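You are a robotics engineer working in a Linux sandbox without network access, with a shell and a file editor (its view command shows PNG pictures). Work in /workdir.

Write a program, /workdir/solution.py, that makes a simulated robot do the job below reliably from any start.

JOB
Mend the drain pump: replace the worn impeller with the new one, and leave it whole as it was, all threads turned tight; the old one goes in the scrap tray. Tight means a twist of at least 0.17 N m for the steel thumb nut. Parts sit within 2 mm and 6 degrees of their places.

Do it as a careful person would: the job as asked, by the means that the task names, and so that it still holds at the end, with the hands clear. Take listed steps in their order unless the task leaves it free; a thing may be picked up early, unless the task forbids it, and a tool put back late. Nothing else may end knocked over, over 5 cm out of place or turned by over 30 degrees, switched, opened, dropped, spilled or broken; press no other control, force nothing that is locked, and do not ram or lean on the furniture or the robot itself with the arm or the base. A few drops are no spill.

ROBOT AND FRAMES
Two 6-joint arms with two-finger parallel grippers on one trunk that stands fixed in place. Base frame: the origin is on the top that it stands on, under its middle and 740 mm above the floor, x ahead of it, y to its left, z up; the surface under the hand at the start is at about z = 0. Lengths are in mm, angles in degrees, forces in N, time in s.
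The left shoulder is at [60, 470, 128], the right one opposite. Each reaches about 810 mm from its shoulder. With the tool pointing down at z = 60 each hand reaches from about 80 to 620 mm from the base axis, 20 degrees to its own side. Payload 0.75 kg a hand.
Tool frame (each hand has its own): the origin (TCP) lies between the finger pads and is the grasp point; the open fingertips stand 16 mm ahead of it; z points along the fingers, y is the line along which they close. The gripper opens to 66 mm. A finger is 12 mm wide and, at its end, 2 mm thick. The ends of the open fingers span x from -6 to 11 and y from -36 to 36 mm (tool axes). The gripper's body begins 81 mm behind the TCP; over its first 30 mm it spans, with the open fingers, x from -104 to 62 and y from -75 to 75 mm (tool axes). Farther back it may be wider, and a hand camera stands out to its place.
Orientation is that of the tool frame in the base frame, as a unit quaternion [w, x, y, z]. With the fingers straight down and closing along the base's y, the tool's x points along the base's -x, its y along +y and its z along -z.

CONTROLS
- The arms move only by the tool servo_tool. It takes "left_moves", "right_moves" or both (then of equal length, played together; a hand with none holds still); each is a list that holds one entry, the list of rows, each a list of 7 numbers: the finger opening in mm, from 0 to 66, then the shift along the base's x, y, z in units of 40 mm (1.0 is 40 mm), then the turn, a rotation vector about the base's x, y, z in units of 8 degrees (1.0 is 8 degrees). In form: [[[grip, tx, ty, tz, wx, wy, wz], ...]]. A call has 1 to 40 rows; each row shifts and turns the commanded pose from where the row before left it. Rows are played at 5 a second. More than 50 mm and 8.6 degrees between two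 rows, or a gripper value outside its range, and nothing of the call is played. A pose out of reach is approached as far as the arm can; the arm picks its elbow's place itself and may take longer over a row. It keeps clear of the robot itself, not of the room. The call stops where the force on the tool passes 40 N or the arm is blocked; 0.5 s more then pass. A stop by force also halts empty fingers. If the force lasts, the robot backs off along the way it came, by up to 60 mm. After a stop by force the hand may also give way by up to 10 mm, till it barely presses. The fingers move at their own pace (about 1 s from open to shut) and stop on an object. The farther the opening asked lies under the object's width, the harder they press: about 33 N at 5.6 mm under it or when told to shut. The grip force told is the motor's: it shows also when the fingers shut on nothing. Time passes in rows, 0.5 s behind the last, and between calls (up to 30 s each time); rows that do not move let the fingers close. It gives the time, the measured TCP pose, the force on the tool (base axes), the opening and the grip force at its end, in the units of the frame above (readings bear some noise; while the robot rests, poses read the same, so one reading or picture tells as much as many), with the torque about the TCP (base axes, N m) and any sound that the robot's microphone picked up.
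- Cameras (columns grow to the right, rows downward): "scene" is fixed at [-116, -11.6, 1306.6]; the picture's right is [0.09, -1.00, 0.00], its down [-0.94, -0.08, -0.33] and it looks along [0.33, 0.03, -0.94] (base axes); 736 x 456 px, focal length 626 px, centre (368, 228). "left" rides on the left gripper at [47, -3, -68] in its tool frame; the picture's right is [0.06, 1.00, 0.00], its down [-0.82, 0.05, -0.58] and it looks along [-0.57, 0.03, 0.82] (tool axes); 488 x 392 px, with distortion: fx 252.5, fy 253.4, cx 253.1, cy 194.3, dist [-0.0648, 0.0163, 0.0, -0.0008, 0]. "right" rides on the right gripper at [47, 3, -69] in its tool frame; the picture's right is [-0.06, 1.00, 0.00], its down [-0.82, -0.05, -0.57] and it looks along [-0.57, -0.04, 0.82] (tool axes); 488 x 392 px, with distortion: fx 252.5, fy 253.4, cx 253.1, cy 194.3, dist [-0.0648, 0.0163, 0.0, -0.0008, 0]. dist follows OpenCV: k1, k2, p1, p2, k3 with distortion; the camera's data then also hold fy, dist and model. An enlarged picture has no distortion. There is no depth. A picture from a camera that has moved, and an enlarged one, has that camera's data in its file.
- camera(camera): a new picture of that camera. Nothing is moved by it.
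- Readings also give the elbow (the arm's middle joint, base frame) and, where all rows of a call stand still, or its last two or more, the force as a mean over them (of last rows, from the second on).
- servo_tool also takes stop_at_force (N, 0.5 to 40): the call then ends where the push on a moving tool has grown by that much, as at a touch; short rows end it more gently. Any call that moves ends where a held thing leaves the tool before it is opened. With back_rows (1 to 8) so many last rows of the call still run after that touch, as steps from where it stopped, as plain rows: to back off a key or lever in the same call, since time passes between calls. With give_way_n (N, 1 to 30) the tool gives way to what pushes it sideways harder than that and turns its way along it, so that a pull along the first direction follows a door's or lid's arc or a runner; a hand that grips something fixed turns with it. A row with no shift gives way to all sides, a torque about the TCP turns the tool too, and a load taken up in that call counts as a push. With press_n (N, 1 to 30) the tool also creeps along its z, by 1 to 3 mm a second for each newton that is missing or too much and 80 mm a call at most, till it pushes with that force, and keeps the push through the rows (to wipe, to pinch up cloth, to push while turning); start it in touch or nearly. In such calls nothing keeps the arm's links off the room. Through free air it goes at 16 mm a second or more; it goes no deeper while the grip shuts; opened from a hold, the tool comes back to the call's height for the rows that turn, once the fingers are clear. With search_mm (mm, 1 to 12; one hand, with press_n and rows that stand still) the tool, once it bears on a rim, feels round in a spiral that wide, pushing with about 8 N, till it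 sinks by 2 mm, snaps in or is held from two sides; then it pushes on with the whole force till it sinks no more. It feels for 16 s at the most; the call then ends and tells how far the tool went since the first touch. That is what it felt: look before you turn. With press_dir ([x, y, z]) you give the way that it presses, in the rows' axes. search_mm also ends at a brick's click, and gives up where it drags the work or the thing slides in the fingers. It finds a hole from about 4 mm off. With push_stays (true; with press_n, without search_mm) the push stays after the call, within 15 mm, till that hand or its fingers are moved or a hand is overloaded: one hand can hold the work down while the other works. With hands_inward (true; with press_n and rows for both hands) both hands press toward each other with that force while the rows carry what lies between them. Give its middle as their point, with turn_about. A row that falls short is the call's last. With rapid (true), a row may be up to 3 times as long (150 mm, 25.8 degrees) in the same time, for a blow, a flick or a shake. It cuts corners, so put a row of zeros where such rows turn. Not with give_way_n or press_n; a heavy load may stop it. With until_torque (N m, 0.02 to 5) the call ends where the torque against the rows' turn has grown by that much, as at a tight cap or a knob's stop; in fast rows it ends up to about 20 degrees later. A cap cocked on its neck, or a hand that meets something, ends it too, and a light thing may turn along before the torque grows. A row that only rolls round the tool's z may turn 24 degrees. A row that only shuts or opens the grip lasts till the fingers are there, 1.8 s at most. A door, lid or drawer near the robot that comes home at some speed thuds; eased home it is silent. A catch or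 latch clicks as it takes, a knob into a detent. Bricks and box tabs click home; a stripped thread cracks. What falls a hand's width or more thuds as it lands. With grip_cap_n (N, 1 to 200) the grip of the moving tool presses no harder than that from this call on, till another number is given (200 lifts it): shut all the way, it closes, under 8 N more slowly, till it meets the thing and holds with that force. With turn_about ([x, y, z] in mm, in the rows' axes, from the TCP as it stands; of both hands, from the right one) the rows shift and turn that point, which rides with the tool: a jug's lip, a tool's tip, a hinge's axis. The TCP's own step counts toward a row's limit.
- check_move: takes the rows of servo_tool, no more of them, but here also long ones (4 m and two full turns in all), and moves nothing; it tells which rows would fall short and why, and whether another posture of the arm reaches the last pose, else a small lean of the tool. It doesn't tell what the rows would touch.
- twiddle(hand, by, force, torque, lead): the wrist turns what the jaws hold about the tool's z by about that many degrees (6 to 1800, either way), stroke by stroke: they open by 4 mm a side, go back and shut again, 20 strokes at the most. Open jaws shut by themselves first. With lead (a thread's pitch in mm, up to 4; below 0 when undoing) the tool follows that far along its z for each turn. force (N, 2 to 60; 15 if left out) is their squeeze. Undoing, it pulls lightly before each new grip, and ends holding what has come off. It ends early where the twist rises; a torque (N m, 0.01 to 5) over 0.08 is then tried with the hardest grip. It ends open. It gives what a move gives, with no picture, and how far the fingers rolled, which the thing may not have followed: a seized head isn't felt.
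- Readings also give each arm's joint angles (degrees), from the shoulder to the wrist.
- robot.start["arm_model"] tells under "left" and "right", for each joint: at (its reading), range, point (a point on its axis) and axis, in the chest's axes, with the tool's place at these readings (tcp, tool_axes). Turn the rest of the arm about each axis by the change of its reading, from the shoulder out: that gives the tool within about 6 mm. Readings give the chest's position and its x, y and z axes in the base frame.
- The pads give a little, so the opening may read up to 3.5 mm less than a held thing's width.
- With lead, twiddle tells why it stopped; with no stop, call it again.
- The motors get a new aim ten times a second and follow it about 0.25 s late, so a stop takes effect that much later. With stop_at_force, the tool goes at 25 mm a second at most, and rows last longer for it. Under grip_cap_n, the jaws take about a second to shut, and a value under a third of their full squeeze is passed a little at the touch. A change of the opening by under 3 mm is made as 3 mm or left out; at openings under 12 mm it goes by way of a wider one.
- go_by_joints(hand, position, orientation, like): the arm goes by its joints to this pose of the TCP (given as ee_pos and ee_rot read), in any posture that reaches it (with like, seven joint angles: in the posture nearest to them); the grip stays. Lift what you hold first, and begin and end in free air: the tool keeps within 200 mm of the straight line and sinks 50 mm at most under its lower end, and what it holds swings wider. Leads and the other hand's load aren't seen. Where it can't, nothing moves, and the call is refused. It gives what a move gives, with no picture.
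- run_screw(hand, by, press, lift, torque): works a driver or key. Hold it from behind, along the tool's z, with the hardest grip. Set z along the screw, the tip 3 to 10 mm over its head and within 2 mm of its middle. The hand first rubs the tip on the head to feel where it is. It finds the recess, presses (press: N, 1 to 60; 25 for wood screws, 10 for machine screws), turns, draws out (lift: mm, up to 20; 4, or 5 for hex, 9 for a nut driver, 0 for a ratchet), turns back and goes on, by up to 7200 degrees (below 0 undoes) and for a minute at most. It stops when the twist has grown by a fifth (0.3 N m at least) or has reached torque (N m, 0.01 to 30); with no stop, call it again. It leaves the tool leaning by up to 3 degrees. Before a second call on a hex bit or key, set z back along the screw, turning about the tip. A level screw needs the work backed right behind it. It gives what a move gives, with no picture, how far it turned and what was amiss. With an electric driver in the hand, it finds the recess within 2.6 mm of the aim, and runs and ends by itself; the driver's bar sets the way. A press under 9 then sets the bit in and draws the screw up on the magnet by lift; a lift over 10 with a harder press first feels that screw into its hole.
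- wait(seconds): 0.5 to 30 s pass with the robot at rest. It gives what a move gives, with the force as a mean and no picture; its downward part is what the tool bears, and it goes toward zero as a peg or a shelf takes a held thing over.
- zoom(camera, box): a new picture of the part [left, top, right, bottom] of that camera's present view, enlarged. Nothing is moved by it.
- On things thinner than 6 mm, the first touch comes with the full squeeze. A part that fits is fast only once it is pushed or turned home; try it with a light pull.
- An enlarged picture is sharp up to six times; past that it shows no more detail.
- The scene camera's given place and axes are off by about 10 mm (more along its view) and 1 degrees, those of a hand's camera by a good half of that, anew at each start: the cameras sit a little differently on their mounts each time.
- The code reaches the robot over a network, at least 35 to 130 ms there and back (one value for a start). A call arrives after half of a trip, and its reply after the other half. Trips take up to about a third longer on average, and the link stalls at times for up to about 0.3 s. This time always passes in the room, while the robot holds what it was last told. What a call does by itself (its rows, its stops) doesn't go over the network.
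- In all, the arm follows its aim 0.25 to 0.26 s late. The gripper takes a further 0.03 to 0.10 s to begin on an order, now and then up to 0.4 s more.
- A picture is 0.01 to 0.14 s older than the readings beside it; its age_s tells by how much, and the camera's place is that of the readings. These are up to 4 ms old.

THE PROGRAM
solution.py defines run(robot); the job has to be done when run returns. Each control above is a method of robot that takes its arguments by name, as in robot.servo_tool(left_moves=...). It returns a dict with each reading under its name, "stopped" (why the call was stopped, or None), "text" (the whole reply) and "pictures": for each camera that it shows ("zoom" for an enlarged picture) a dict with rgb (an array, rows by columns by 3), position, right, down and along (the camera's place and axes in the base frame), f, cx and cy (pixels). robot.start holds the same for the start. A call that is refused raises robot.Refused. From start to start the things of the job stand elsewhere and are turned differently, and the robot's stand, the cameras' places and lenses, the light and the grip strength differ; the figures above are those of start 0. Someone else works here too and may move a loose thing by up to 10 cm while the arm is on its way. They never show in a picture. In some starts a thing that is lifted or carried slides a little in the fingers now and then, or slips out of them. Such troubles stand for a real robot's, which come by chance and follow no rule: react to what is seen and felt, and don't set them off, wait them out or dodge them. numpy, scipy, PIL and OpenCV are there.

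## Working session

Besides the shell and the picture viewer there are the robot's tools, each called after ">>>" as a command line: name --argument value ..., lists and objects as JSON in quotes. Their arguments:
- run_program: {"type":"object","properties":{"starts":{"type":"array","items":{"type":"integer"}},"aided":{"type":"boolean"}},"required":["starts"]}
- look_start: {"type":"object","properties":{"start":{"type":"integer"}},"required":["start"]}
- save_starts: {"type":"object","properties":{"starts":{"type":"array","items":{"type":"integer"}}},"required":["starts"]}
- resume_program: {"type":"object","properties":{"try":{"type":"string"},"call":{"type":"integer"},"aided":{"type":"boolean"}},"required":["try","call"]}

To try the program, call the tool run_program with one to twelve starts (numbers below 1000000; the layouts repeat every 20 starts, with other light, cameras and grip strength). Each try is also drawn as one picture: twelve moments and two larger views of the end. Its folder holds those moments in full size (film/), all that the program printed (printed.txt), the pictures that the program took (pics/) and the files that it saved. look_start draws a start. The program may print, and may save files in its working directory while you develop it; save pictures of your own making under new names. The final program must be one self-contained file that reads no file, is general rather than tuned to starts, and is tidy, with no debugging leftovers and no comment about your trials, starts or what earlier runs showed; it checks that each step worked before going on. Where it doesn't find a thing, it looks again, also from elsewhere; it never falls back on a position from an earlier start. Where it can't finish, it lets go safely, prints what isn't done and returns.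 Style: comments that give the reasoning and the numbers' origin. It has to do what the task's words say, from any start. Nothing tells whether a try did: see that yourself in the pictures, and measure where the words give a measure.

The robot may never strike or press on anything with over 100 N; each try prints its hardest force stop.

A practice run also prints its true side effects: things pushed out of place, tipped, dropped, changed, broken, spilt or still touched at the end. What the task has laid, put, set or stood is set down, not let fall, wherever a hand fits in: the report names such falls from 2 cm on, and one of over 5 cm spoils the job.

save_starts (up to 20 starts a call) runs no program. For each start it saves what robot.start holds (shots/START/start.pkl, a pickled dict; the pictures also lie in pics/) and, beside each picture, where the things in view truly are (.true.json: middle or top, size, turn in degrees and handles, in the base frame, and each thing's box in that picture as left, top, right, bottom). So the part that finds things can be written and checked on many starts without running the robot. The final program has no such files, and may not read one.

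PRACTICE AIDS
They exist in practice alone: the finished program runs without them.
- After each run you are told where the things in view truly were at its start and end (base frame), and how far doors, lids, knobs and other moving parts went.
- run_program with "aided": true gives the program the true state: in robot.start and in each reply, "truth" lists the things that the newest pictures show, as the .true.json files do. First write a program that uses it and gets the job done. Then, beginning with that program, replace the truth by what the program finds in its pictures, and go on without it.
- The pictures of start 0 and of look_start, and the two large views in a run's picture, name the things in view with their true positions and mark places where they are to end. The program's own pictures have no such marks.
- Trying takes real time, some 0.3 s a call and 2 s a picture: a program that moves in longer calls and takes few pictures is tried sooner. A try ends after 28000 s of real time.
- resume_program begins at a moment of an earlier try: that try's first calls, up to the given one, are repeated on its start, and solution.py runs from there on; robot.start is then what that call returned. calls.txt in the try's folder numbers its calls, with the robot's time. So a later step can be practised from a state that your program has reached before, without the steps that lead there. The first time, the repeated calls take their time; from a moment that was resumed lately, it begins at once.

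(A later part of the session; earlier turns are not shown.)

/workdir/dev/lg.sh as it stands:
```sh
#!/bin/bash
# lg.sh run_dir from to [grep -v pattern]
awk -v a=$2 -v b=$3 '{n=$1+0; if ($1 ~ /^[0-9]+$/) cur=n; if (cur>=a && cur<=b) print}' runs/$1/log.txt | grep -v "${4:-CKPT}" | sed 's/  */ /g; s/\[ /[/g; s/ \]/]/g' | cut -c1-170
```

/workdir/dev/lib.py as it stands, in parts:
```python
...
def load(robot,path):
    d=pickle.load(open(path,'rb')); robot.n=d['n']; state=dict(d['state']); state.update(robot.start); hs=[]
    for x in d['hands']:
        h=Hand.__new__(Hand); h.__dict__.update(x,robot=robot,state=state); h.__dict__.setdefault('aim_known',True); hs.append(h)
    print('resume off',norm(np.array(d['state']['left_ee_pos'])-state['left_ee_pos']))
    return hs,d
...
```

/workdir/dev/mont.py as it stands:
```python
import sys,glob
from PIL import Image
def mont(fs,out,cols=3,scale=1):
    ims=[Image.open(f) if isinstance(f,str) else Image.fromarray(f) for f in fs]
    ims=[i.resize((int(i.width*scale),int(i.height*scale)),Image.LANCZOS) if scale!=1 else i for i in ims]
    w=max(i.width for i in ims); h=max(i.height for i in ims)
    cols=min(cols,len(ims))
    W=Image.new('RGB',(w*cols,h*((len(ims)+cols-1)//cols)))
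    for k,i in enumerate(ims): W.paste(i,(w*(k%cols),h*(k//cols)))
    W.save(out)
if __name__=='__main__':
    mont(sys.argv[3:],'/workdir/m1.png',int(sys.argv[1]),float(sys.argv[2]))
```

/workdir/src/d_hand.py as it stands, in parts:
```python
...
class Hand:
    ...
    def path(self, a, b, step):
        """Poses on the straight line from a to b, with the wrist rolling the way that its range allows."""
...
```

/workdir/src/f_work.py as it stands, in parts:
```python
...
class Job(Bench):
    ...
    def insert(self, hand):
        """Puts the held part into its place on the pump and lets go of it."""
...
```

```bash
cd /workdir && dev/lg.sh 033_start13 0 3000 'CKPT\|trim\|cal \|turn\|fingers\|pump \|fitted' | cut -c1-200 | head -190
```

```text
18 20 found 0.9 [181.77 -142.17 34.] [214.84 -118.15 8.72] -62.23 2.94
26 39 calibrated 0.26 [0. -0.01 0.03 -1.35 1.55 -1.44] [-4.51 4.35 -4.64] [216.48 -142.73 0.] -61.5
29 46 found 0.87 [216.48 -142.73 30.] [179.98 -167.39 19.55] -65.08 2.72
37 64 calibrated 0.21 [-0. 0.15 0.07 1.94 2.49 -3.4] [6.31 5.07 -15.75] [217.28 -138.53 0.] -60.94
37 64 tie [0.47 -0.33] [0.67 -0.48 -0.9 0.46 -0.35]
45 77 tray [266. -340. 0.] 0.7
45 77 tray [299.46 -298.07 0.] 0.0
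45 77 tray [252. -324. 0.] 0.11
45 77 tray [270. -338. 0.] 0.14
45 TRUE new 306 217 18 -90 0 | strainer 221 -143 95 -61 0 | cover 221 -143 113 -61 0 | nut 192 -90 103 -61 0 | nut 250 -195 103 -61 0
45 77 plan [266. -340. 0.] ['right', 'right', 'right', 'right', 'right', 'right']
48 TRUE new 306 217 18 -90 0 | cover 221 -143 113 -61 0 | nut 192 -90 103 -61 0 | nut 250 -195 103 -61 0
48 81 seek new impeller [297.31 223.51 0.] [299.06 218.9 14.86] 0.51 0.49 [(1, 54), (0, 56), (25, 31), (22, 31), (122, 41), (120, 40), (123, 41), (177, 27), (178, 34)]
50 TRUE new 306 217 18 -90 0 | cover 221 -143 113 -61 0 | nut 192 -90 103 -61 0 | nut 250 -195 103 -61 0
50 84 seek new impeller [299.06 218.9 0.71] [298.76 220.8 17.11] 2.82 0.33 [(0, 66), (0, 68), (0, 66), (5, 60), (27, 28), (130, 26), (128, 12)]
50 84 grasp left 0 0 15 0.0 0.0
52 88 loose new impeller 0.94 [298.01 221.68 5.13] [-0.75 0.88 2.17] 0.29
57 91 loose new impeller 0.88 [297.96 222.07 5.3] [-0.05 0.39 0.17] 0.3
62 96 held 0.91 [-0.81 -0.26 12.39] [-0.31 0.25 0.]
62 TRUE new 304 221 36 -90 1 | cover 221 -143 113 -61 0 | nut 192 -90 103 -61 0 | nut 250 -195 103 -61 0
62 96 spot [160. 16. 0.] 0 25 0.4 90.24
64 101 held 0.93 [0.08 -0.18 10.84] [0.72 0.1 -0.]
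65 102 down 10.21 [0.7 0.9 0.8]
66 103 down 1.79 [0.1 -0.5 1.2]
67 104 down 0.09 [0.5 0.6 6.3]
70 106 loose new impeller 0.83 [157.71 18.42 1.42] [-1.33 1.95 1.42] 0.18
70 106 grasp right 0 0 15 0.0 0.0
73 116 loose new impeller 0.94 [159.12 14.64 1.49] [1.41 -3.78 0.06] 0.13
78 120 loose new impeller 0.81 [159.42 14.72 0.63] [0.3 0.08 -0.86] 0.15
88 130 held 0.74 [1.27 1.38 10.28] [-0.45 0.62 0.]
88 TRUE new 164 12 26 -31 2 | cover 221 -143 113 -61 0 | nut 192 -90 103 -61 0 | nut 250 -195 103 -61 0
88 130 spot [352. -208. 0.] 0 25 0.76 68.16
 [90 servo_tool] heard: thud
TOSSED new impeller 0 60.835171079733215 [358.66 -225.73 125.33] 91
MISHAP 91 tossed do>step
91 TRUE new 370 -209 14 -160 128 | cover 221 -143 113 -61 0 | nut 192 -90 103 -61 0 | nut 250 -195 103 -61 0
96 150 found 0.89 [213.72 -139.44 30.] [213.5 -141.52 0.34] -60.98 0.13
104 162 tray [252. -324. 0.] 0.08
104 162 tray [270. -336. 0.] 0.15
104 162 tray [266. -320. 0.] 0.29
104 162 tray [278.27 -304.05 0.] 0.0
104 TRUE new 370 -209 14 -160 128 | strainer 221 -143 95 -61 0 | cover 221 -143 113 -61 0 | nut 192 -90 103 -61 0 | nut 250 -195 103 -61 0
104 162 plan [266. -320. 0.] ['right', 'right', 'right', 'right', 'right', 'right']
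107 TRUE new 370 -209 14 -160 128 | strainer 221 -143 95 -61 0 | cover 221 -143 113 -61 0 | nut 192 -90 103 -61 0 | nut 250 -195 103 -61 0
107 167 seek new impeller [369.19 -209.38 0.] [363.4 -207.61 14.55] 0.58 126.89 [(127, 59), (127, 61), (122, 25)]
109 TRUE new 370 -209 14 -160 128 | strainer 221 -143 95 -61 0 | cover 221 -143 113 -61 0 | nut 192 -90 103 -61 0 | nut 250 -195 103 -61 0
109 170 seek new impeller [363.4 -207.61 0.58] [364.28 -207.87 14.41] 0.42 126.97 [(127, 71), (127, 69)]
109 170 grasp right 17 -98 15 -121.47 35.19
111 177 loose new impeller 0.77 [368.3 -219.73 22.] [-1.9 -2.23 -0.91] 126.77
116 181 loose new impeller 0.58 [368.34 -220.08 22.52] [0.04 -0.35 0.52] 127.31
MISHAP 116 the new impeller is not where it was do>step>fetch>take>reach_for>see
116 TRUE new 370 -209 14 -160 128 | strainer 221 -143 95 -61 0 | cover 221 -143 113 -61 0 | nut 192 -90 103 -61 0 | nut 250 -195 103 -61 0
121 191 found 0.88 [213.5 -141.52 30.] [213.63 -141.53 0.74] -60.98 0.15
129 203 tray [252. -324. 0.] 0.1
129 203 tray [270. -338. 0.] 0.12
129 203 tray [266. -322. 0.] 0.3
129 203 tray [274.62 -310.8 0.] 0.0
129 TRUE new 370 -209 14 -160 128 | strainer 221 -143 95 -61 0 | cover 221 -143 113 -61 0 | nut 192 -90 103 -61 0 | nut 250 -195 103 -61 0
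129 203 plan [266. -322. 0.] ['right', 'right', 'right', 'right', 'right', 'right']
132 TRUE new 370 -209 14 -160 128 | strainer 221 -143 95 -61 0 | cover 221 -143 113 -61 0 | nut 192 -90 103 -61 0 | nut 250 -195 103 -61 0
132 207 seek new impeller [369.13 -209.4 0.] [363.51 -207.39 14.76] 0.8 126.83 [(127, 59), (124, 25), (127, 60)]
134 TRUE new 370 -209 14 -160 128 | strainer 221 -143 95 -61 0 | cover 221 -143 113 -61 0 | nut 192 -90 103 -61 0 | nut 250 -195 103 -61 0
134 210 seek new impeller [363.51 -207.39 0.8] [363.98 -207.9 14.67] 0.71 126.88 [(127, 67), (127, 69)]
134 210 grasp right 18 -98 15 -121.46 35.12
136 217 loose new impeller 0.76 [368.6 -220.06 20.66] [-1.3 -2.52 -2.5] 123.73
144 223 loose new impeller 0.59 [368.52 -218.63 22.71] [-0.07 1.43 2.05] 124.9
154 233 held 0.77 [-3.39 1.37 13.93] [4.06 -97.77 0.]
154 TRUE new 368 -223 22 -165 129 | strainer 221 -143 95 -61 0 | cover 221 -143 113 -61 0 | nut 192 -90 103 -61 0 | nut 250 -195 103 -61 0
154 233 spot [424.46 -422.78 17.74] 50 50 97.86 -25.98
156 238 held 0.76 [-0.17 0.02 11.48] [3.59 -97.15 0.]
157 239 down 11.04 [1.3 0. 1.7]
158 240 down 0.11 [0.7 -0.6 1.6]
162 TRUE new 422 -420 14 -129 0 | strainer 221 -143 95 -61 0 | cover 221 -143 113 -61 0 | nut 192 -90 103 -61 0 | nut 250 -195 103 -61 0
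162 247 seek new impeller [417.81 -419.02 0.] [415.6 -418.62 16.25] 1.95 0.37 [(0, 72), (0, 82), (9, 35), (14, 22), (130, 26), (125, 20)]
162 247 grasp right 0 0 15 -45.0 0.0
164 252 loose new impeller 0.96 [415.8 -418.4 2.82] [0.2 0.23 0.72] 0.39
166 253 loose new impeller 0.89 [415.95 -418.77 1.59] [0.15 -0.37 -1.23] 0.48
172 259 held 0.79 [-0.54 0.64 10.71] [-0.67 0.25 0.]
172 TRUE new 415 -420 28 -129 2 | strainer 221 -143 95 -61 0 | cover 221 -143 113 -61 0 | nut 192 -90 103 -61 0 | nut 250 -195 103 -61 0
GOT new impeller 172
172 TRUE new 415 -420 28 -129 2 | strainer 221 -143 95 -61 0 | cover 221 -143 113 -61 0 | nut 192 -90 103 -61 0 | nut 250 -195 103 -61 0
172 259 spot [400. -368. 0.] 0 25 0.71 90.33
174 265 held 0.8 [0.04 -0.05 11.01] [-0.65 0. 0.]
175 266 down 10.42 [0.8 0.1 0.9]
176 267 down 1.87 [-0.6 -1.2 6.4]
177 268 down 1.67 [-3.7 -2.5 13.9]
180 271 loose new impeller 0.86 [397.55 -369.49 1.77] [-3.84 0.64 1.77] 0.13
180 271 grasp right 0 0 15 90.0 0.0
182 274 loose new impeller 0.95 [397.1 -369.14 2.61] [-0.44 0.35 0.84] 0.23
184 275 loose new impeller 0.88 [397.62 -368.98 1.77] [0.51 0.16 -0.84] 0.13
188 280 held 0.79 [1.99 1.18 11.01] [-0.04 -0.19 0.]
188 TRUE new 396 -372 29 15 2 | strainer 221 -143 95 -61 0 | cover 221 -143 113 -61 0 | nut 192 -90 103 -61 0 | nut 250 -195 103 -61 0
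188 280 spot [400. -368. 0.] 0 25 0.19 -89.57
 [190 servo_tool] heard: thud
TOSSED new impeller 0 64.30877218933001 [403.29 -351.43 102.93] 191
MISHAP 191 tossed do>step
191 TRUE new 350 -177 14 82 0 | strainer 221 -143 95 -61 0 | cover 221 -143 113 -61 0 | nut 192 -90 103 -61 0 | nut 250 -195 103 -61 0
196 297 found 0.88 [213.63 -141.53 30.] [213.68 -141.75 0.2] -60.99 0.16
204 308 tray [252. -324. 0.] 0.1
204 308 tray [270. -338. 0.] 0.13
204 308 tray [266. -322. 0.] 0.28
204 308 tray [281.99 -306.39 0.] 0.0
204 TRUE new 350 -177 14 82 0 | strainer 221 -143 95 -61 0 | cover 221 -143 113 -61 0 | nut 192 -90 103 -61 0 | nut 250 -195 103 -61 0
204 308 plan [266. -322. 0.] ['right', 'right', 'right', 'right', 'right', 'right']
207 TRUE new 350 -177 14 82 0 | cover 221 -143 113 -61 0 | nut 192 -90 103 -61 0 | nut 250 -195 103 -61 0
207 312 seek new impeller [330.69 -323.95 4.]
208 TRUE new 350 -177 14 82 0 | cover 221 -143 113 -61 0 | nut 192 -90 103 -61 0 | nut 250 -195 103 -61 0
208 312 seek new impeller [301.97 -292.97 4.]
209 TRUE new 350 -177 14 82 0 | cover 221 -143 113 -61 0 | nut 192 -90 103 -61 0 | nut 250 -195 103 -61 0
209 312 seek new impeller [278.78 -251.77 0.]
210 TRUE new 350 -177 14 82 0 | cover 221 -143 113 -61 0 | nut 192 -90 103 -61 0 | nut 250 -195 103 -61 0
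210 312 seek new impeller [341.64 -177.78 0.] [343.29 -173.55 14.06] -0.4 0.78 [(1, 29), (13, 10), (11, 26), (176, 19), (178, 19), (177, 20)]
212 TRUE new 350 -177 14 82 0 | cover 221 -143 113 -61 0 | nut 192 -90 103 -61 0 | nut 250 -195 103 -61 0
212 320 seek new impeller [343.29 -173.55 0.] [342.76 -176.35 16.9] 2.65 0.25 [(0, 56), (0, 76), (8, 45), (8, 40)]
212 320 grasp right 0 21 15 71.61 21.0
214 325 loose new impeller 0.83 [343.99 -176.76 3.01] [1.23 -0.41 0.26] 0.07
218 328 loose new impeller 0.88 [344.12 -176.24 1.85] [0.13 0.51 -1.16] 0.04
223 333 held 0.81 [1.06 -0.28 11.81] [-0.44 20.19 0.]
223 TRUE new 344 -181 26 83 2 | cover 221 -143 113 -61 0 | nut 192 -90 103 -61 0 | nut 250 -195 103 -61 0
223 333 spot [400. -320. 0.] 0 25 20.19 -1.19
225 338 held 0.84 [-0.03 0.04 11.17] [0.31 20.52 -0.]
226 339 down 12.19 [0.4 0.4 1.4]
227 340 down 0.72 [-0.4 0.2 3.9]
230 343 loose new impeller 0.85 [401.3 -320.04 2.05] [0.02 -0.09 2.05] 0.22
230 343 grasp right 0 21 15 0.0 21.0
232 346 loose new impeller 0.89 [400.67 -319.77 3.32] [-0.63 0.27 1.27] 0.27
236 349 loose new impeller 0.86 [401.14 -319.93 1.85] [0.46 -0.16 -1.47] 0.18
240 353 held 0.87 [-0.02 0.96 12.19] [0.12 19.65 -0.]
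240 TRUE new 400 -320 29 14 1 | cover 221 -143 113 -61 0 | nut 192 -90 103 -61 0 | nut 250 -195 103 -61 0
240 353 spot [384. -272. 0.] 0 25 19.65 -39.97
242 356 held 0.82 [0.11 0.08 10.66] [-0.35 19.16 0.]
243 357 down 11.62 [1.1 -0.9 1.8]
244 358 down 1.66 [-0.5 -1. 2.9]
245 359 down 1.15 [-0.8 -1.4 7.7]
248 362 loose new impeller 0.84 [385.87 -270.62 1.88] [-3.08 3.2 1.88] 0.15
248 362 grasp right 0 21 15 -42.01 21.0
250 365 loose new impeller 0.87 [385.07 -270.53 2.87] [-0.79 0.08 0.99] 0.25
252 366 loose new impeller 0.88 [385.98 -270.52 1.65] [0.9 0.02 -1.23] 0.24
262 376 held 0.87 [1.11 0.62 11.28] [-0.3 19.9 0.]
262 TRUE new 389 -271 32 7 1 | cover 221 -143 113 -61 0 | nut 192 -90 103 -61 0 | nut 250 -195 103 -61 0
262 376 spot [400. -320. 0.] 0 25 19.9 -0.79
264 379 held 0.89 [-0.1 -0.06 11.44] [0.28 20.69 -0.]
265 380 down 11.14 [0.6 1.2 0.5]
266 381 down 0.41 [-0.1 0.2 4.6]
269 384 loose new impeller 0.85 [401.79 -321.13 1.96] [-0.7 0.52 1.96] 0.19
269 384 grasp right 0 21 15 0.0 21.0
271 387 loose new impeller 0.86 [401.28 -321.45 3.04] [-0.51 -0.31 1.08] 0.25
275 390 loose new impeller 0.79 [401.83 -321.14 1.81] [0.55 0.3 -1.23] 0.17
280 395 held 0.87 [-0.13 1.59 11.89] [0.03 20.41 -0.]
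280 TRUE new 404 -321 30 22 1 | cover 221 -143 113 -61 0 | nut 192 -90 103 -61 0 | nut 250 -195 103 -61 0
280 395 spot [400. -320. 0.] 0 25 20.41 0.16
282 398 held 0.88 [-0.19 0.04 11.58] [0.68 21.19 -0.]
283 399 down 14.77 [0.4 0.3 2.1]
284 400 down 0.38 [-1.3 -0.4 7.9]
287 403 loose new impeller 0.84 [400.63 -319.46 1.88] [-0.51 0.05 1.88] 0.2
287 403 grasp right 0 21 15 0.0 21.0
289 406 loose new impeller 0.89 [399.85 -319.46 3.23] [-0.78 -0. 1.35] 0.29
293 409 loose new impeller 0.82 [400.8 -319.57 1.77] [0.95 -0.1 -1.46] 0.19
297 414 held 0.9 [0.44 1.76 12.05] [0.74 20.54 -0.]
297 TRUE new 403 -319 33 24 1 | cover 221 -143 113 -61 0 | nut 192 -90 103 -61 0 | nut 250 -195 103 -61 0
297 414 spot [384. -256. 0.] 0 25 20.56 -40.0
299 417 held 0.9 [0.06 0.02 10.78] [0.6 20.12 -0.]
300 418 down 12.12 [-0.2 0.3 1.9]
301 419 down 0.84 [-0.6 0.4 5.]
304 422 loose new impeller 0.8 [385.78 -257.32 1.81] [-0.84 0.52 1.81] 0.21
304 422 grasp right 0 -28 15 -121.68 28.0
306 429 loose new impeller 0.96 [386.32 -256.36 3.42] [0.55 0.96 1.61] 0.21
309 431 loose new impeller 0.96 [386.4 -256.22 2.01] [0.08 0.14 -1.41] 0.2
314 436 held 0.94 [-0.11 0.66 10.66] [-0.22 -27.3 0.]
314 TRUE new 389 -259 30 12 1 | cover 221 -143 113 -61 0 | nut 192 -90 103 -61 0 | nut 250 -195 103 -61 0
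314 436 spot [384. -240. 0.] 0 25 27.3 -123.88
316 439 held 0.93 [-0.15 -0.02 11.37] [-0.04 -27.12 0.]
317 440 down 11.64 [-0.4 0.1 1.]
318 441 down 1.59 [0.1 -1.3 5.8]
319 442 down 1.07 [-2.1 -2.2 10.6]
322 445 loose new impeller 0.92 [385.46 -243.54 2.14] [-3.33 -2.09 2.14] 0.21
MISHAP 322 the new impeller can't be brought into the right hand do>step>fetch
322 TRUE new 391 -244 14 19 0 | cover 221 -143 113 -61 0 | nut 192 -90 103 -61 0 | nut 250 -195 103 -61 0
327 456 found 0.88 [213.68 -141.75 30.] [213.65 -141.42 0.57] -60.97 0.14
335 468 tray [252. -324. 0.] 0.09
335 468 tray [270. -338. 0.] 0.12
335 468 tray [266. -322. 0.] 0.3
335 468 tray [282.15 -304.53 0.] 0.0
335 TRUE new 391 -244 14 19 0 | strainer 221 -143 95 -61 0 | cover 221 -143 113 -61 0 | nut 192 -90 103 -61 0 | nut 250 -195 103 -61 0
335 468 plan [266. -322. 0.] ['right', 'right', 'right', 'right', 'right', 'right']
338 TRUE new 391 -244 14 19 0 | strainer 221 -143 95 -61 0 | cover 221 -143 113 -61 0 | nut 192 -90 103 -61 0 | nut 250 -195 103 -61 0
338 472 seek new impeller [381.29 -242.99 0.] [383.86 -243.25 16.97] 2.57 0.63 [(1, 59), (1, 58), (1, 52), (17, 27), (15, 23), (131, 31), (130, 26), (131, 32), (176, 31),
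340 TRUE new 391 -244 14 19 0 | strainer 221 -143 95 -61 0 | cover 221 -143 113 -61 0 | nut 192 -90 103 -61 0 | nut 250 -195 103 -61 0
340 475 seek new impeller [383.86 -243.25 2.82] [384.39 -243.98 17.27] 2.95 0.41 [(0, 82), (0, 81), (3, 39), (8, 32)]
340 475 grasp right 0 -28 15 -122.81 28.0
```

```bash
cd /workdir && dev/lg.sh 033_start13 341 3000 'CKPT\|trim\|cal \|turn\|fingers\|pump \|fitted\| tray \| plan \| down \|found' | awk '!(/ TRUE / && prev_true) {print} {if (/ TRUE /) prev_true=1; else if (/MISHAP|TOSSED|held|GOT/) prev_true=0}' | sed 's/| strainer[^|]*//; s/| cover[^|]*//' | cut -c1-190 | head -170
```

```text
342 483 loose new impeller 0.92 [385.31 -243.34 3.44] [0.92 0.64 0.32] 0.21
346 486 loose new impeller 0.96 [385.54 -243.09 2.23] [0.24 0.24 -1.2] 0.12
354 493 held 0.94 [-0.58 -0.04 10.62] [0.34 -28.64 0.]
354 TRUE new 386 -247 31 19 1 | nut 192 -90 103 -61 0 | nut 250 -195 103 -61 0
354 493 spot [336. -144. 0.] 0 25 28.64 -94.93
356 498 held 0.95 [-0.05 -0. 11.04] [0.23 -28.49 0.]
363 504 loose new impeller 0.95 [337.98 -142.67 2.1] [-1. 1.11 2.1] 0.26
363 504 grasp right 0 -21 15 -110.0 21.0
365 507 loose new impeller 0.94 [337.62 -142.73 3.] [-0.36 -0.06 0.91] 0.25
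369 510 loose new impeller 0.93 [337.62 -142.64 1.84] [-0.01 0.09 -1.16] 0.26
374 515 held 0.92 [-0.78 0.17 10.46] [-0.06 -20.47 0.]
374 TRUE new 338 -148 26 56 2 | nut 192 -90 103 -61 0 | nut 250 -195 103 -61 0
374 515 spot [336. -144. 0.] 0 25 20.47 -110.65
376 518 held 0.92 [0. -0.01 11.03] [-0.14 -20.41 0.]
382 524 loose new impeller 0.94 [336.58 -145.16 1.92] [-1.01 0.09 1.92] 0.3
382 524 grasp right 0 21 15 70.24 21.0
384 531 loose new impeller 0.85 [337.23 -146.56 3.11] [0.65 -1.39 1.19] 0.1
390 536 loose new impeller 0.88 [337.41 -145.93 1.8] [0.18 0.63 -1.31] 0.08
396 542 held 0.82 [0.82 1.47 11.76] [-0.46 20.64 0.]
396 TRUE new 338 -150 26 55 2 | nut 192 -90 103 -61 0 | nut 250 -195 103 -61 0
396 542 spot [336. -144. 0.] 0 25 20.65 69.28
398 544 held 0.8 [0.02 0.02 10.91] [-0.61 20.45 0.]
403 550 loose new impeller 0.88 [340.21 -147.11 2.02] [1.46 0.04 2.02] 0.12
403 550 grasp right 1 -14 15 -120.57 14.0
405 558 loose new impeller 0.94 [339.68 -146.28 3.14] [-0.53 0.82 1.12] 0.21
411 562 loose new impeller 0.95 [339.55 -146.04 1.85] [-0.13 0.24 -1.3] 0.32
416 567 held 0.94 [-0.65 1.06 10.9] [0.2 -13.54 0.]
416 TRUE new 342 -151 28 54 1 | nut 192 -90 103 -61 0 | nut 250 -195 103 -61 0
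416 567 spot [336. -144. 0.] 0 25 13.54 -121.34
418 570 held 0.94 [-0.03 0.01 11.11] [0.22 -13.45 0.]
425 577 loose new impeller 0.94 [335.33 -147.01 1.68] [-3.53 -0.7 1.68] 0.42
425 577 grasp right 0 -14 15 -120.41 14.0
427 580 loose new impeller 0.92 [335.42 -147.34 2.88] [0.09 -0.33 1.2] 0.2
431 583 loose new impeller 0.95 [335.41 -147.03 1.83] [-0.01 0.31 -1.05] 0.36
435 587 held 0.94 [-0.62 0.52 10.76] [-0.13 -13.25 0.]
435 TRUE new 336 -153 25 53 1 | nut 192 -90 103 -61 0 | nut 250 -195 103 -61 0
435 587 spot [336. -144. 0.] 0 25 13.25 -121.59
437 590 held 0.93 [0.04 0.04 10.98] [-0.04 -13.26 0.]
443 596 loose new impeller 0.93 [335.53 -147.86 1.97] [-1.53 -0.22 1.97] 0.36
443 596 grasp right 0 -14 15 -120.4 14.0
445 599 loose new impeller 0.92 [335.39 -147.69 2.85] [-0.14 0.17 0.88] 0.21
450 602 loose new impeller 0.92 [335.55 -147.29 2.03] [0.17 0.41 -0.83] 0.34
456 608 held 0.95 [-1.2 0.38 10.86] [0.35 -13.78 0.]
456 TRUE new 337 -153 29 53 2 | nut 192 -90 103 -61 0 | nut 250 -195 103 -61 0
456 608 spot [336. -144. 0.] 0 25 13.78 -121.15
458 611 held 0.94 [0.01 0.01 11.06] [0.4 -13.74 0.]
467 619 loose new impeller 0.94 [336.43 -142.88 1.81] [-1.94 0.61 1.81] 0.41
MISHAP 467 the new impeller can't be brought into the right hand do>step>fetch
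467 TRUE new 343 -144 14 53 0 | nut 192 -90 103 -61 0 | nut 250 -195 103 -61 0
483 645 seek new impeller [332.64 -144.24 0.] [335.72 -143.44 16.03] 1.68 0.49 [(1, 56), (0, 59), (28, 34), (130, 26), (129, 26), (130, 28), (176, 29), (176, 30)]
485 648 seek new impeller [335.72 -143.44 1.88] [335.82 -144.02 17.15] 2.95 0.14 [(0, 75), (0, 74), (0, 75)]
485 648 grasp right 0 -14 15 -120.61 14.0
487 656 loose new impeller 0.93 [336.29 -143.08 2.6] [0.47 0.94 -0.4] 0.21
492 659 loose new impeller 0.91 [336.73 -142.99 1.77] [0.44 0.09 -0.83] 0.41
499 666 held 0.95 [-0.74 0.34 10.55] [-0.04 -13.46 0.]
499 TRUE new 337 -148 26 54 1 | nut 192 -90 103 -61 0 | nut 250 -195 103 -61 0
499 666 spot [352. -224. 0.] 0 25 13.46 -119.32
501 669 held 0.95 [0.78 0.09 11.35] [-0.17 -14.2 0.]
506 674 loose new impeller 0.93 [353.06 -224.35 1.7] [-1.09 0.99 1.7] 0.28
506 674 grasp right 0 0 15 68.0 0.0
508 683 loose new impeller 0.93 [353.45 -224.47 2.45] [0.39 -0.12 0.75] 0.23
513 686 loose new impeller 0.89 [353.55 -224.55 1.47] [0.11 -0.09 -0.97] 0.09
518 692 held 0.79 [1.92 0.14 10.96] [-0.45 -0.07 0.]
518 TRUE new 355 -229 26 47 2 | nut 192 -90 103 -61 0 | nut 250 -195 103 -61 0
GOT new impeller 518
518 TRUE new 355 -229 26 47 2 | nut 192 -90 103 -61 0 | nut 250 -195 103 -61 0
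518 692 spot [352. -224. 0.] 0 25 0.46 67.37
520 694 held 0.79 [0.01 -0.04 10.94] [-0.61 -0.01 0.]
525 699 loose new impeller 0.84 [353.2 -226.16 1.5] [-0.96 1.37 1.5] 0.2
525 699 grasp right 0 0 23 0.0 0.0
574 792 grasp right 0 0 23 0.0 0.0
584 801 lift 10.15 [0.9 0.6 -3.3]
585 802 lift 28.85 [0.5 -0.3 -2.]
586 802 held 0.72 [1.23 0.32 10.3] [0.04 0.02 -0.]
586 TRUE new 359 -227 14 48 0 | nut 188 -94 133 44 2 | nut 249 -195 103 -60 0
586 802 spot [400. -384. 0.] 0 25 0.04 -67.96
 [588 servo_tool] heard: thud
TOSSED thumb nut 0 78.88246459033476 [397.52 -379.72 125.77] 589
MISHAP 589 tossed do>step
589 TRUE new 359 -227 14 48 0 | nut 434 -421 9 144 180 | nut 249 -195 103 -60 0
607 842 seek thumb nut [427.46 -417.58 0.] [427.16 -419.2 9.03] -0.04 177.21 [(2, 36), (177, 42)]
609 846 seek thumb nut [427.16 -419.2 0.] [425.61 -420.44 8.51] -0.21 1.47 [(1, 66), (178, 55)]
609 846 grasp right 0 0 23 -45.0 0.0
611 851 loose thumb nut 0.61 [427.11 -420.08 -2.63] [1.5 0.36 -2.59] 0.15
614 853 loose thumb nut 0.61 [427.89 -420.38 -4.99] [0.78 -0.3 -2.35] 0.42
618 857 held 0.65 [-0.77 0.36 11.28] [-0.24 0.64 0.]
618 TRUE new 359 -227 14 48 0 | nut 427 -422 22 144 178 | nut 249 -195 103 -60 0
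GOT thumb nut 618
618 TRUE new 359 -227 14 48 0 | nut 427 -422 22 144 178 | nut 249 -195 103 -60 0
618 857 spot [304. -48. 0.] 0 25 0.68 -135.27
620 863 held 0.74 [-0.35 -0.07 11.63] [-0.25 0.02 0.]
625 868 loose thumb nut 0.68 [304.38 -51.99 -3.13] [-1.62 1.73 -3.13] 0.75
625 868 grasp right 0 -14 23 58.27 14.0
627 876 loose thumb nut 0.64 [304.87 -53.1 -3.82] [0.49 -1.11 -0.69] 0.05
629 877 loose thumb nut 0.78 [305.12 -52.81 -6.03] [0.25 0.3 -2.21] 0.72
633 882 held 0.75 [1.06 2.09 11.21] [-0.32 -14.92 0.]
633 TRUE new 359 -227 14 48 0 | nut 308 -61 16 107 178 | nut 249 -195 103 -60 0
633 882 spot [400. -368. 0.] 0 25 14.93 -70.31
635 890 held 0.68 [0.45 -0.03 10.63] [0.05 -13.6 0.]
641 896 loose thumb nut 0.73 [399.47 -369.72 -3.25] [-1.11 0.4 -3.25] 0.61
641 896 grasp right 0 7 23 -77.88 7.0
643 900 loose thumb nut 0.55 [399.38 -368.6 -3.12] [-0.09 1.12 0.13] 0.14
MISHAP 643 the thumb nut is not where it was do>step>fetch>take>reach_for>see
643 TRUE new 359 -227 14 48 0 | nut 406 -370 13 -92 179 | nut 249 -195 103 -60 0
661 930 seek thumb nut [399.46 -367.22 0.] [401.26 -368.48 8.06] -2.21 170.21 [(3, 27), (20, 10), (170, 42), (178, 38)]
663 933 seek thumb nut [401.26 -368.48 0.] [399.95 -369.93 8.61] -0.35 177.85 [(2, 44), (178, 51)]
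663 933 grasp right 0 140 23 -60.77 38.86
665 941 loose thumb nut 0.8 [401.34 -368.35 15.36] [1.07 1.55 -1.79] 178.99
669 944 loose thumb nut 0.78 [400.4 -369.12 16.62] [-0.94 -0.78 1.27] 179.2
679 953 held 0.83 [0.27 0.52 9.6] [2.3 141.48 -0.]
679 TRUE new 359 -227 14 48 0 | nut 396 -368 26 -90 179 | nut 249 -195 103 -60 0
679 953 spot [480. -448. 17.1] 180 50 141.5 -0.22
681 964 held 0.85 [0. 0. 10.97] [1.83 141.12 -0.]
688 TRUE new 359 -227 14 48 0 | nut 489 -452 9 27 180 | nut 249 -195 103 -60 0
688 973 seek thumb nut [483.17 -452.67 0.] [482.83 -451.53 8.27] -0.73 177.57 [(2, 37), (178, 42)]
688 973 grasp right 0 -140 23 111.63 38.91
690 980 loose thumb nut 0.84 [484.59 -451.39 18.23] [1.4 0.16 1.42] 177.79
694 983 loose thumb nut 0.72 [484.12 -451.9 18.95] [-0.47 -0.51 0.72] 179.67
704 992 held 0.71 [-1.08 1.66 12.74] [-7.62 -141.69 0.]
704 TRUE new 359 -227 14 48 0 | nut 483 -446 22 27 178 | nut 249 -195 103 -60 0
704 992 spot [240. 64. 17.1] 180 50 141.9 -109.61
706 1002 held 0.72 [0.11 -0.17 11.51] [-4.67 -141.83 0.]
714 TRUE new 359 -227 14 48 0 | nut 247 61 9 -53 180 | nut 249 -195 103 -60 0
714 1015 seek thumb nut [241.43 60.36 0.] [239.45 66.53 7.47] -1.11 0.24 [(0, 47), (0, 44), (0, 44), (24, 23), (22, 12), (26, 14), (52, 21), (55, 18), (54, 22), (179, 46)
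714 1015 grasp right 0 0 23 -0.0 0.0
717 1026 loose thumb nut 0.65 [241.03 61.12 -3.8] [1.58 -5.41 -2.72] 0.14
721 1028 loose thumb nut 0.64 [241.14 61.36 -5.91] [0.11 0.24 -2.11] 0.19
727 1034 held 0.62 [0.83 0.4 10.79] [0.06 0.74 -0.]
727 TRUE new 359 -227 14 48 0 | nut 246 60 22 -53 179 | nut 249 -195 103 -60 0
727 1034 spot [304. -48. 0.] 0 25 0.74 -135.46
 [729 servo_tool] heard: thud
TOSSED thumb nut 0 57.18835813368146 [312.55 -55.87 89.66] 730
MISHAP 730 tossed do>step
730 TRUE new 359 -227 14 48 0 | nut 312 -45 97 18 123 | nut 249 -195 103 -60 0
748 1073 seek thumb nut [315.18 -55.69 0.] [316.39 -56.59 8.03] -0.92 177.9 [(2, 26), (2, 26), (20, 16), (178, 29)]
750 1076 seek thumb nut [316.39 -56.59 0.] [315.29 -57.79 8.01] -0.88 3.04 [(3, 53), (26, 32), (177, 49)]
750 1076 grasp right 0 -28 23 52.63 28.0
752 1082 loose thumb nut 0.54 [316.45 -56.45 -2.57] [1.16 1.34 -2.03] 0.13
MISHAP 752 the thumb nut is not where it was do>step>fetch>take>reach_for>see
752 TRUE new 359 -227 14 48 0 | nut 312 -45 97 18 123 | nut 249 -195 103 -60 0
770 1112 seek thumb nut [315.31 -55.6 0.] [316.43 -56.57 8.14] -0.85 177.67 [(2, 20), (18, 14), (178, 29)]
772 1116 seek thumb nut [316.43 -56.57 0.] [315.04 -58.1 8.] -0.9 3.17 [(3, 58), (177, 50)]
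772 1116 grasp right 0 -28 23 52.6 28.0
774 1122 loose thumb nut 0.57 [316.4 -56.66 -3.14] [1.36 1.43 -2.6] 0.26
MISHAP 774 the thumb nut is not where it was do>step>fetch>take>reach_for>see
774 TRUE new 359 -227 14 48 0 | nut 312 -45 97 18 123 | nut 249 -195 103 -60 0
792 1152 seek thumb nut [315.5 -55.58 0.] [316.45 -56.37 8.14] -0.8 177.94 [(3, 16), (4, 17), (21, 19), (178, 29)]
794 1155 seek thumb nut [316.45 -56.37 0.] [316.81 -56.54 8.79] -0.28 177.22 [(2, 56), (177, 56)]
794 1155 grasp right 0 -140 23 -119.49 39.15
796 1162 loose thumb nut 0.82 [316.55 -57.76 17.1] [-0.62 -1.45 -0.23] 177.56
802 1167 loose thumb nut 0.73 [316.8 -57.68 17.19] [0.25 0.08 0.09] 178.88
812 1176 held 0.7 [0.1 -1.15 11.32] [9.06 -140.57 0.]
812 TRUE new 359 -227 14 48 0 | nut 321 -62 18 -2 178 | nut 249 -195 103 -60 0
812 1176 spot [448. -448. 17.1] 180 50 140.86 -112.62
814 1185 held 0.68 [-0.26 0.03 11.45] [9.48 -140.39 0.]
 [816 servo_tool] stopped in row 1 (right hand): the held thing left the tool; the commanded pose is now the measured one
816 TRUE new 359 -227 14 48 0 | nut 450 -449 9 15 180 | nut 249 -195 103 -60 0
835 1218 seek thumb nut [444.52 -446.19 0.] [446.23 -447.91 8.12] -2.01 171.18 [(3, 35), (171, 42)]
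837 1222 seek thumb nut [446.23 -447.91 0.] [442.49 -448.51 8.62] -0.06 1.16 [(1, 68), (178, 65)]
837 1222 grasp right 0 0 23 -0.0 0.0
839 1225 loose thumb nut 0.68 [444.17 -448.89 -2.83] [1.68 -0.38 -2.9] 0.29
841 1227 loose thumb nut 0.65 [444.66 -449.27 -5.28] [0.49 -0.38 -2.45] 0.23
845 1231 held 0.68 [-0.29 0.66 10.84] [-0.21 0.23 0.]
845 TRUE new 359 -227 14 48 0 | nut 443 -449 22 16 178 | nut 249 -195 103 -60 0
GOT thumb nut 845
845 TRUE new 359 -227 14 48 0 | nut 443 -449 22 16 178 | nut 249 -195 103 -60 0
845 1231 spot [400. -384. 0.] 0 25 0.31 -68.41
847 1236 held 0.62 [-0.16 0. 11.18] [-0.35 -0.24 0.]
852 1241 loose thumb nut 0.33 [399.48 -384.14 1.85] [-0.34 1.84 1.85] 0.55
MISHAP 852 the thumb nut is not where it was do>step>put_down>see
```

```bash
cd /workdir && ls runs/033_start13/v | grep -i 'seek\|held' | grep pkl | tr '\n' ' ' | cut -c1-1500; cat > dev/raw.py <<'E'
import sys,pickle,numpy as np
sys.path.insert(0,'/workdir/dev')
from mont import mont
mont([pickle.load(open(f,'rb'))['rgb'] for f in sys.argv[3:]],'/workdir/m1.png',int(sys.argv[1]),float(sys.argv[2]))
E
cd runs/033_start13/v; python3 /workdir/dev/raw.py 4 0.8 0586_held.pkl 0607_seek.pkl 0609_seek.pkl 0618_held.pkl 0714_seek.pkl 0750_seek.pkl 0837_seek.pkl 0681_held.pkl
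```

```text
0048_seek.pkl 0050_seek.pkl 0062_held.pkl 0064_held.pkl 0088_held.pkl 0107_seek.pkl 0109_seek.pkl 0132_seek.pkl 0134_seek.pkl 0154_held.pkl 0156_held.pkl 0162_seek.pkl 0172_held.pkl 0174_held.pkl 0188_held.pkl 0207_seek.pkl 0208_seek.pkl 0209_seek.pkl 0210_seek.pkl 0212_seek.pkl 0223_held.pkl 0225_held.pkl 0240_held.pkl 0242_held.pkl 0262_held.pkl 0264_held.pkl 0280_held.pkl 0282_held.pkl 0297_held.pkl 0299_held.pkl 0314_held.pkl 0316_held.pkl 0338_seek.pkl 0340_seek.pkl 0354_held.pkl 0356_held.pkl 0374_held.pkl 0376_held.pkl 0396_held.pkl 0398_held.pkl 0416_held.pkl 0418_held.pkl 0435_held.pkl 0437_held.pkl 0456_held.pkl 0458_held.pkl 0483_seek.pkl 0485_seek.pkl 0499_held.pkl 0501_held.pkl 0518_held.pkl 0520_held.pkl 0586_held.pkl 0607_seek.pkl 0609_seek.pkl 0618_held.pkl 0620_held.pkl 0633_held.pkl 0635_held.pkl 0661_seek.pkl 0663_seek.pkl 0679_held.pkl 0681_held.pkl 0688_seek.pkl 0704_held.pkl 0706_held.pkl 0714_seek.pkl 0727_held.pkl 0748_seek.pkl 0750_seek.pkl 0770_seek.pkl 0772_seek.pkl 0792_seek.pkl 0794_seek.pkl 0812_held.pkl 0814_held.pkl 0835_seek.pkl 0837_seek.pkl 0845_held.pkl 0847_held.pkl 0870_seek.pkl 0872_seek.pkl 0882_held.pkl 0884_held.pkl 0891_seek.pkl 0908_held.pkl 0910_held.pkl 0916_seek.pkl 0930_held.pkl 0932_held.pkl 0938_seek.pkl 0947_held.pkl 0949_held.pkl 0967_held.pkl 0988_seek.pkl 0990_seek.pkl 1014_seek.pkl 1016_seek.pkl 1032_held.pkl 1034_held.pkl 1040_seek.pkl 1058_seek.pkl 1059_seek.pkl 1060_seek.pkl 1061_seek.pkl 1062_seek.pkl 1063_seek.pkl 10
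```

View /workdir/m1.png

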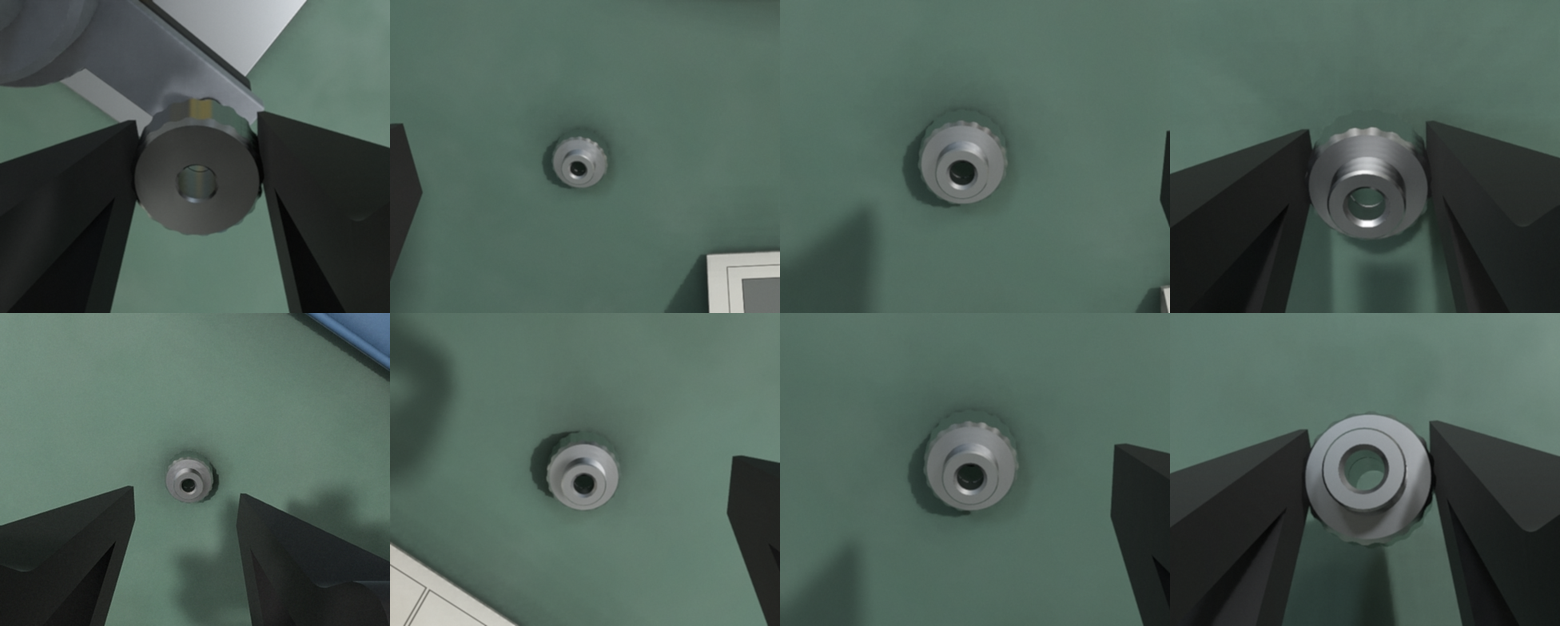

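```bash
cd /workdir && for r in runs/028* runs/03[012]*; do grep -H 'MISHAP\|thud\|left the tool' $r/log.txt | cut -c6-170; done | head -70
```

```text
028_start13/log.txt:MISHAP 237 Moved do>scrap
028_start13/log.txt:MISHAP 251 Moved do>scrap
028_start13/log.txt:MISHAP 271 Moved do>scrap
028_start13/log.txt:MISHAP 291 Moved do>scrap
028_start13/log.txt:MISHAP 311 Moved do>scrap
028_start13/log.txt:MISHAP 331 Moved do>scrap
028_start14/log.txt:MISHAP 299 Moved do>scrap
028_start14/log.txt:MISHAP 313 Moved do>scrap
028_start14/log.txt:MISHAP 327 Moved do>scrap
028_start14/log.txt:   [340 servo_tool] heard: thud | stopped in row 7 (right hand): the held thing left the tool; the commanded pose is now the measured one
028_start14/log.txt:MISHAP 340 Lost do>scrap>travel>move>play
028_start14/log.txt:MISHAP 369 Lost do>scrap>fetch>take>reach_for>see
028_start14/log.txt:MISHAP 389 Lost do>scrap>fetch>take>reach_for>see
028_start15/log.txt:MISHAP 57 Lost do>set_aside>unscrew>take_hold>shut_on
028_start15/log.txt:   [88 servo_tool] stopped in row 11 (left hand): the held thing left the tool; the commanded pose is now the measured one
028_start15/log.txt:MISHAP 88 Lost do>set_aside>unscrew>turn
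028_start15/log.txt:MISHAP 133 Lost do>set_aside>unscrew>take_hold>shut_on
028_start15/log.txt:MISHAP 173 Lost do>set_aside>unscrew>take_hold>shut_on
028_start15/log.txt:   [234 servo_tool] stopped in row 14 (left hand): the held thing left the tool; the commanded pose is now the measured one
028_start15/log.txt:MISHAP 234 Lost do>set_aside>unscrew>turn
028_start15/log.txt:   [261 servo_tool] stopped in row 6 (left hand): the held thing left the tool; the commanded pose is now the measured one
028_start15/log.txt:MISHAP 261 Lost do>set_aside>unscrew>turn
028_start3/log.txt:MISHAP 254 Moved do>scrap
028_start3/log.txt:MISHAP 268 Moved do>scrap
028_start3/log.txt:MISHAP 282 Moved do>scrap
028_start3/log.txt:MISHAP 296 Moved do>scrap
028_start3/log.txt:MISHAP 310 Moved do>scrap
028_start3/log.txt:MISHAP 324 Moved do>scrap
030_start10/log.txt:MISHAP 275 Lost do>put_on>fetch>take>reach_for>see
030_start10/log.txt:MISHAP 493 Lost do>screw_on>tighten>turn
030_start10/log.txt:MISHAP 577 Moved do>screw_on>put_on>insert>see_pump
030_start3/log.txt:MISHAP 382 Lost do>screw_on>put_on>fetch>take>reach_for>see
030_start3/log.txt:MISHAP 488 Lost do>screw_on>put_on>fetch>take>reach_for>see
030_start7/log.txt:MISHAP 352 Lost do>put_on>fetch>take>reach_for>see
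031_start1/log.txt:   [185 servo_tool] heard: thud | stopped in row 12 (right hand): the held thing left the tool; the commanded pose is now the measured one
031_start1/log.txt:MISHAP 185 the thumb nut has left the fingers do>set_aside>put_down>go>travel>move>play
031_start10/log.txt:   [354 servo_tool] stopped in row 6 (right hand): the held thing left the tool; the commanded pose is now the measured one
031_start10/log.txt:MISHAP 354 the cover has left the fingers do>put_on>insert>go>travel>move>play
031_start11/log.txt:   [176 servo_tool] stopped in row 4 (left hand): the held thing left the tool; the commanded pose is now the measured one
031_start11/log.txt:MISHAP 176 the thumb nut has left the fingers do>set_aside>take>pull>rise>play
031_start11/log.txt:   [504 servo_tool] heard: thud | stopped in row 9 (left hand): the held thing left the tool; the commanded pose is now the measured one
031_start11/log.txt:MISHAP 504 the thumb nut has left the fingers do>screw_on>put_on>insert>go>travel>move>play
031_start11/log.txt:MISHAP 557 the thumb nut does not sit right do>screw_on>put_on
031_start11/log.txt:MISHAP 576 the thumb nut is not where it was do>screw_on>put_on>fetch>take>reach_for>see
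031_start11/log.txt:MISHAP 595 the thumb nut is not where it was do>screw_on>put_on>fetch>take>reach_for>see
031_start11/log.txt:MISHAP 621 a thumb nut is not on its stud do>screw_on>run_down>gauge
031_start11/log.txt:MISHAP 640 the thumb nut is not where it was do>screw_on>put_on>fetch>take>reach_for>see
031_start11/log.txt:MISHAP 659 the thumb nut is not where it was do>screw_on>put_on>fetch>take>reach_for>see
031_start9/log.txt:MISHAP 287 the strainer is not where it was do>put_on>fetch>take>reach_for>see
032_start13/log.txt:MISHAP 387 the thumb nut is not where it was do>screw_on>put_on>fetch>take>reach_for>see
032_start15/log.txt:MISHAP 267 the new impeller is not where it was do>put_on>fetch>take>reach_for>see
032_start15/log.txt:MISHAP 314 the new impeller is not to be found standing on the table do>recover>find_loose
032_start15/log.txt:MISHAP 361 the new impeller is not to be found standing on the table do>recover>find_loose
032_start15/log.txt:MISHAP 408 the new impeller is not to be found standing on the table do>recover>find_loose
032_start16/log.txt:MISHAP 361 the cover is not where it was do>put_on>fetch>take>reach_for>see
032_start17/log.txt:   [125 servo_tool] stopped in row 8 (right hand): the held thing left the tool; the commanded pose is now the measured one
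032_start17/log.txt:   [176 servo_tool] stopped in row 7 (right hand): the held thing left the tool; the commanded pose is now the measured one
032_start18/log.txt:MISHAP 314 the new impeller does not sit right do>put_on
032_start5/log.txt:MISHAP 310 the strainer is not where it was do>put_on>fetch>take>reach_for>see
032_start5/log.txt:MISHAP 339 the fingers miss the strainer do>put_on>fetch>take
```

```bash
cd /workdir && grep -h 'servo_tool\]\|go_by_joints\]' runs/03[0-3]*/log.txt | sed 's/\[[0-9]* //; s/[0-9.]\+/N/g' | sort | uniq -c | sort -rn | cut -c1-260; grep 'seek' runs/033_start9/log.txt | cut -c1-200 | sed 's/  */ /g' | head -12
```

```text
    317    servo_tool] stops so far: N, the hardest at N N
      7    servo_tool] heard: thud
      6    servo_tool] right hand out of reach, approached as far as the arm can: row N (row N: the arm is stretched; short by N mm and N degrees)
      4    servo_tool] stopped in row N (right hand): the held thing left the tool; the commanded pose is now the measured one
      3    servo_tool] heard: thud | stops so far: N, the hardest at N N
      2    servo_tool] stops so far: N, the hardest at N N | stopped in row N (left hand): the force on the tool passed its limit at N N (the readings are from after the stop); the commanded pose is now the measured one
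      1    servo_tool] stopped in row N (left hand): the held thing left the tool; the commanded pose is now the measured one
      1    servo_tool] right hand out of reach, approached as far as the arm can: row N (row N: the arm would meet the robot's body; short by N mm and N degrees)
      1    servo_tool] left hand out of reach, approached as far as the arm can: row N (row N: the arm is stretched; short by N mm and N degrees) | stops so far: N, the hardest at N N
      1    servo_tool] heard: thud | stopped in row N (right hand): the held thing left the tool; the commanded pose is now the measured one
      1    servo_tool] heard: thud | stopped in row N (left hand): the held thing left the tool; the commanded pose is now the measured one
      1    go_by_joints] stops so far: N, the hardest at N N
45 77 seek new impeller [301.01 287.06 0. ] [298.1 287.21 23.63] 1.63 22.8 [(1, 35), (1, 36), (23, 39), (18, 34), (11, 21), (123, 36), (123, 35), (124, 29), (176, 25), (176, 30), (177, 29)]
47 80 seek new impeller [298.1 287.21 1.63] [301.85 282.43 18.24] 4.01 0.19 [(0, 56), (0, 43), (0, 54), (17, 22)]
76 129 seek new impeller [154.15 151.01 0. ] [156.67 145.72 16.25] 1.94 130.72 [(131, 34), (131, 33), (131, 32), (166, 23), (166, 24)]
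78 132 seek new impeller [156.67 145.72 1.94] [152.33 156.75 15.08] 0.04 170.33 [(125, 50), (125, 50), (125, 48), (170, 55), (170, 54), (178, 17)]
96 162 seek new impeller [156.35 149.95 0. ] [152.06 157.07 13.71] -1.12 172.6 [(130, 32), (130, 31), (130, 32), (173, 45), (173, 46), (173, 47)]
98 165 seek new impeller [152.06 157.07 0. ] [152.95 154.68 12.87] -1.37 179.14 [(129, 42), (129, 40), (129, 42), (179, 62), (179, 60), (179, 60)]
116 201 seek new impeller [156.24 149.91 0. ] [151.89 156.7 13.63] -1.16 173.23 [(130, 31), (130, 32), (130, 32), (173, 48), (173, 49), (173, 48)]
118 204 seek new impeller [151.89 156.7 0. ] [153.15 154.64 12.93] -1.25 179.71 [(125, 56), (125, 54), (125, 56), (180, 62), (180, 61), (180, 60)]
136 237 seek new impeller [156.18 150.06 0. ] [151.77 156.96 13.79] -0.99 173.25 [(130, 32), (130, 31), (130, 32), (173, 51), (173, 50), (173, 51)]
138 240 seek new impeller [151.77 156.96 0. ] [153.3 154.5 12.93] -1.29 179.33 [(129, 42), (129, 42), (129, 43), (179, 65), (179, 63), (179, 62)]
156 274 seek new impeller [156.06 150.11 0. ] [151.68 156.99 13.66] -1.12 173.29 [(130, 32), (130, 31), (130, 31), (173, 47), (173, 46), (173, 46)]
158 277 seek new impeller [151.68 156.99 0. ] [153.16 154.64 13.18] -1.03 179.43 [(129, 42), (127, 37), (129, 42), (179, 62), (179, 63), (179, 62)]
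```

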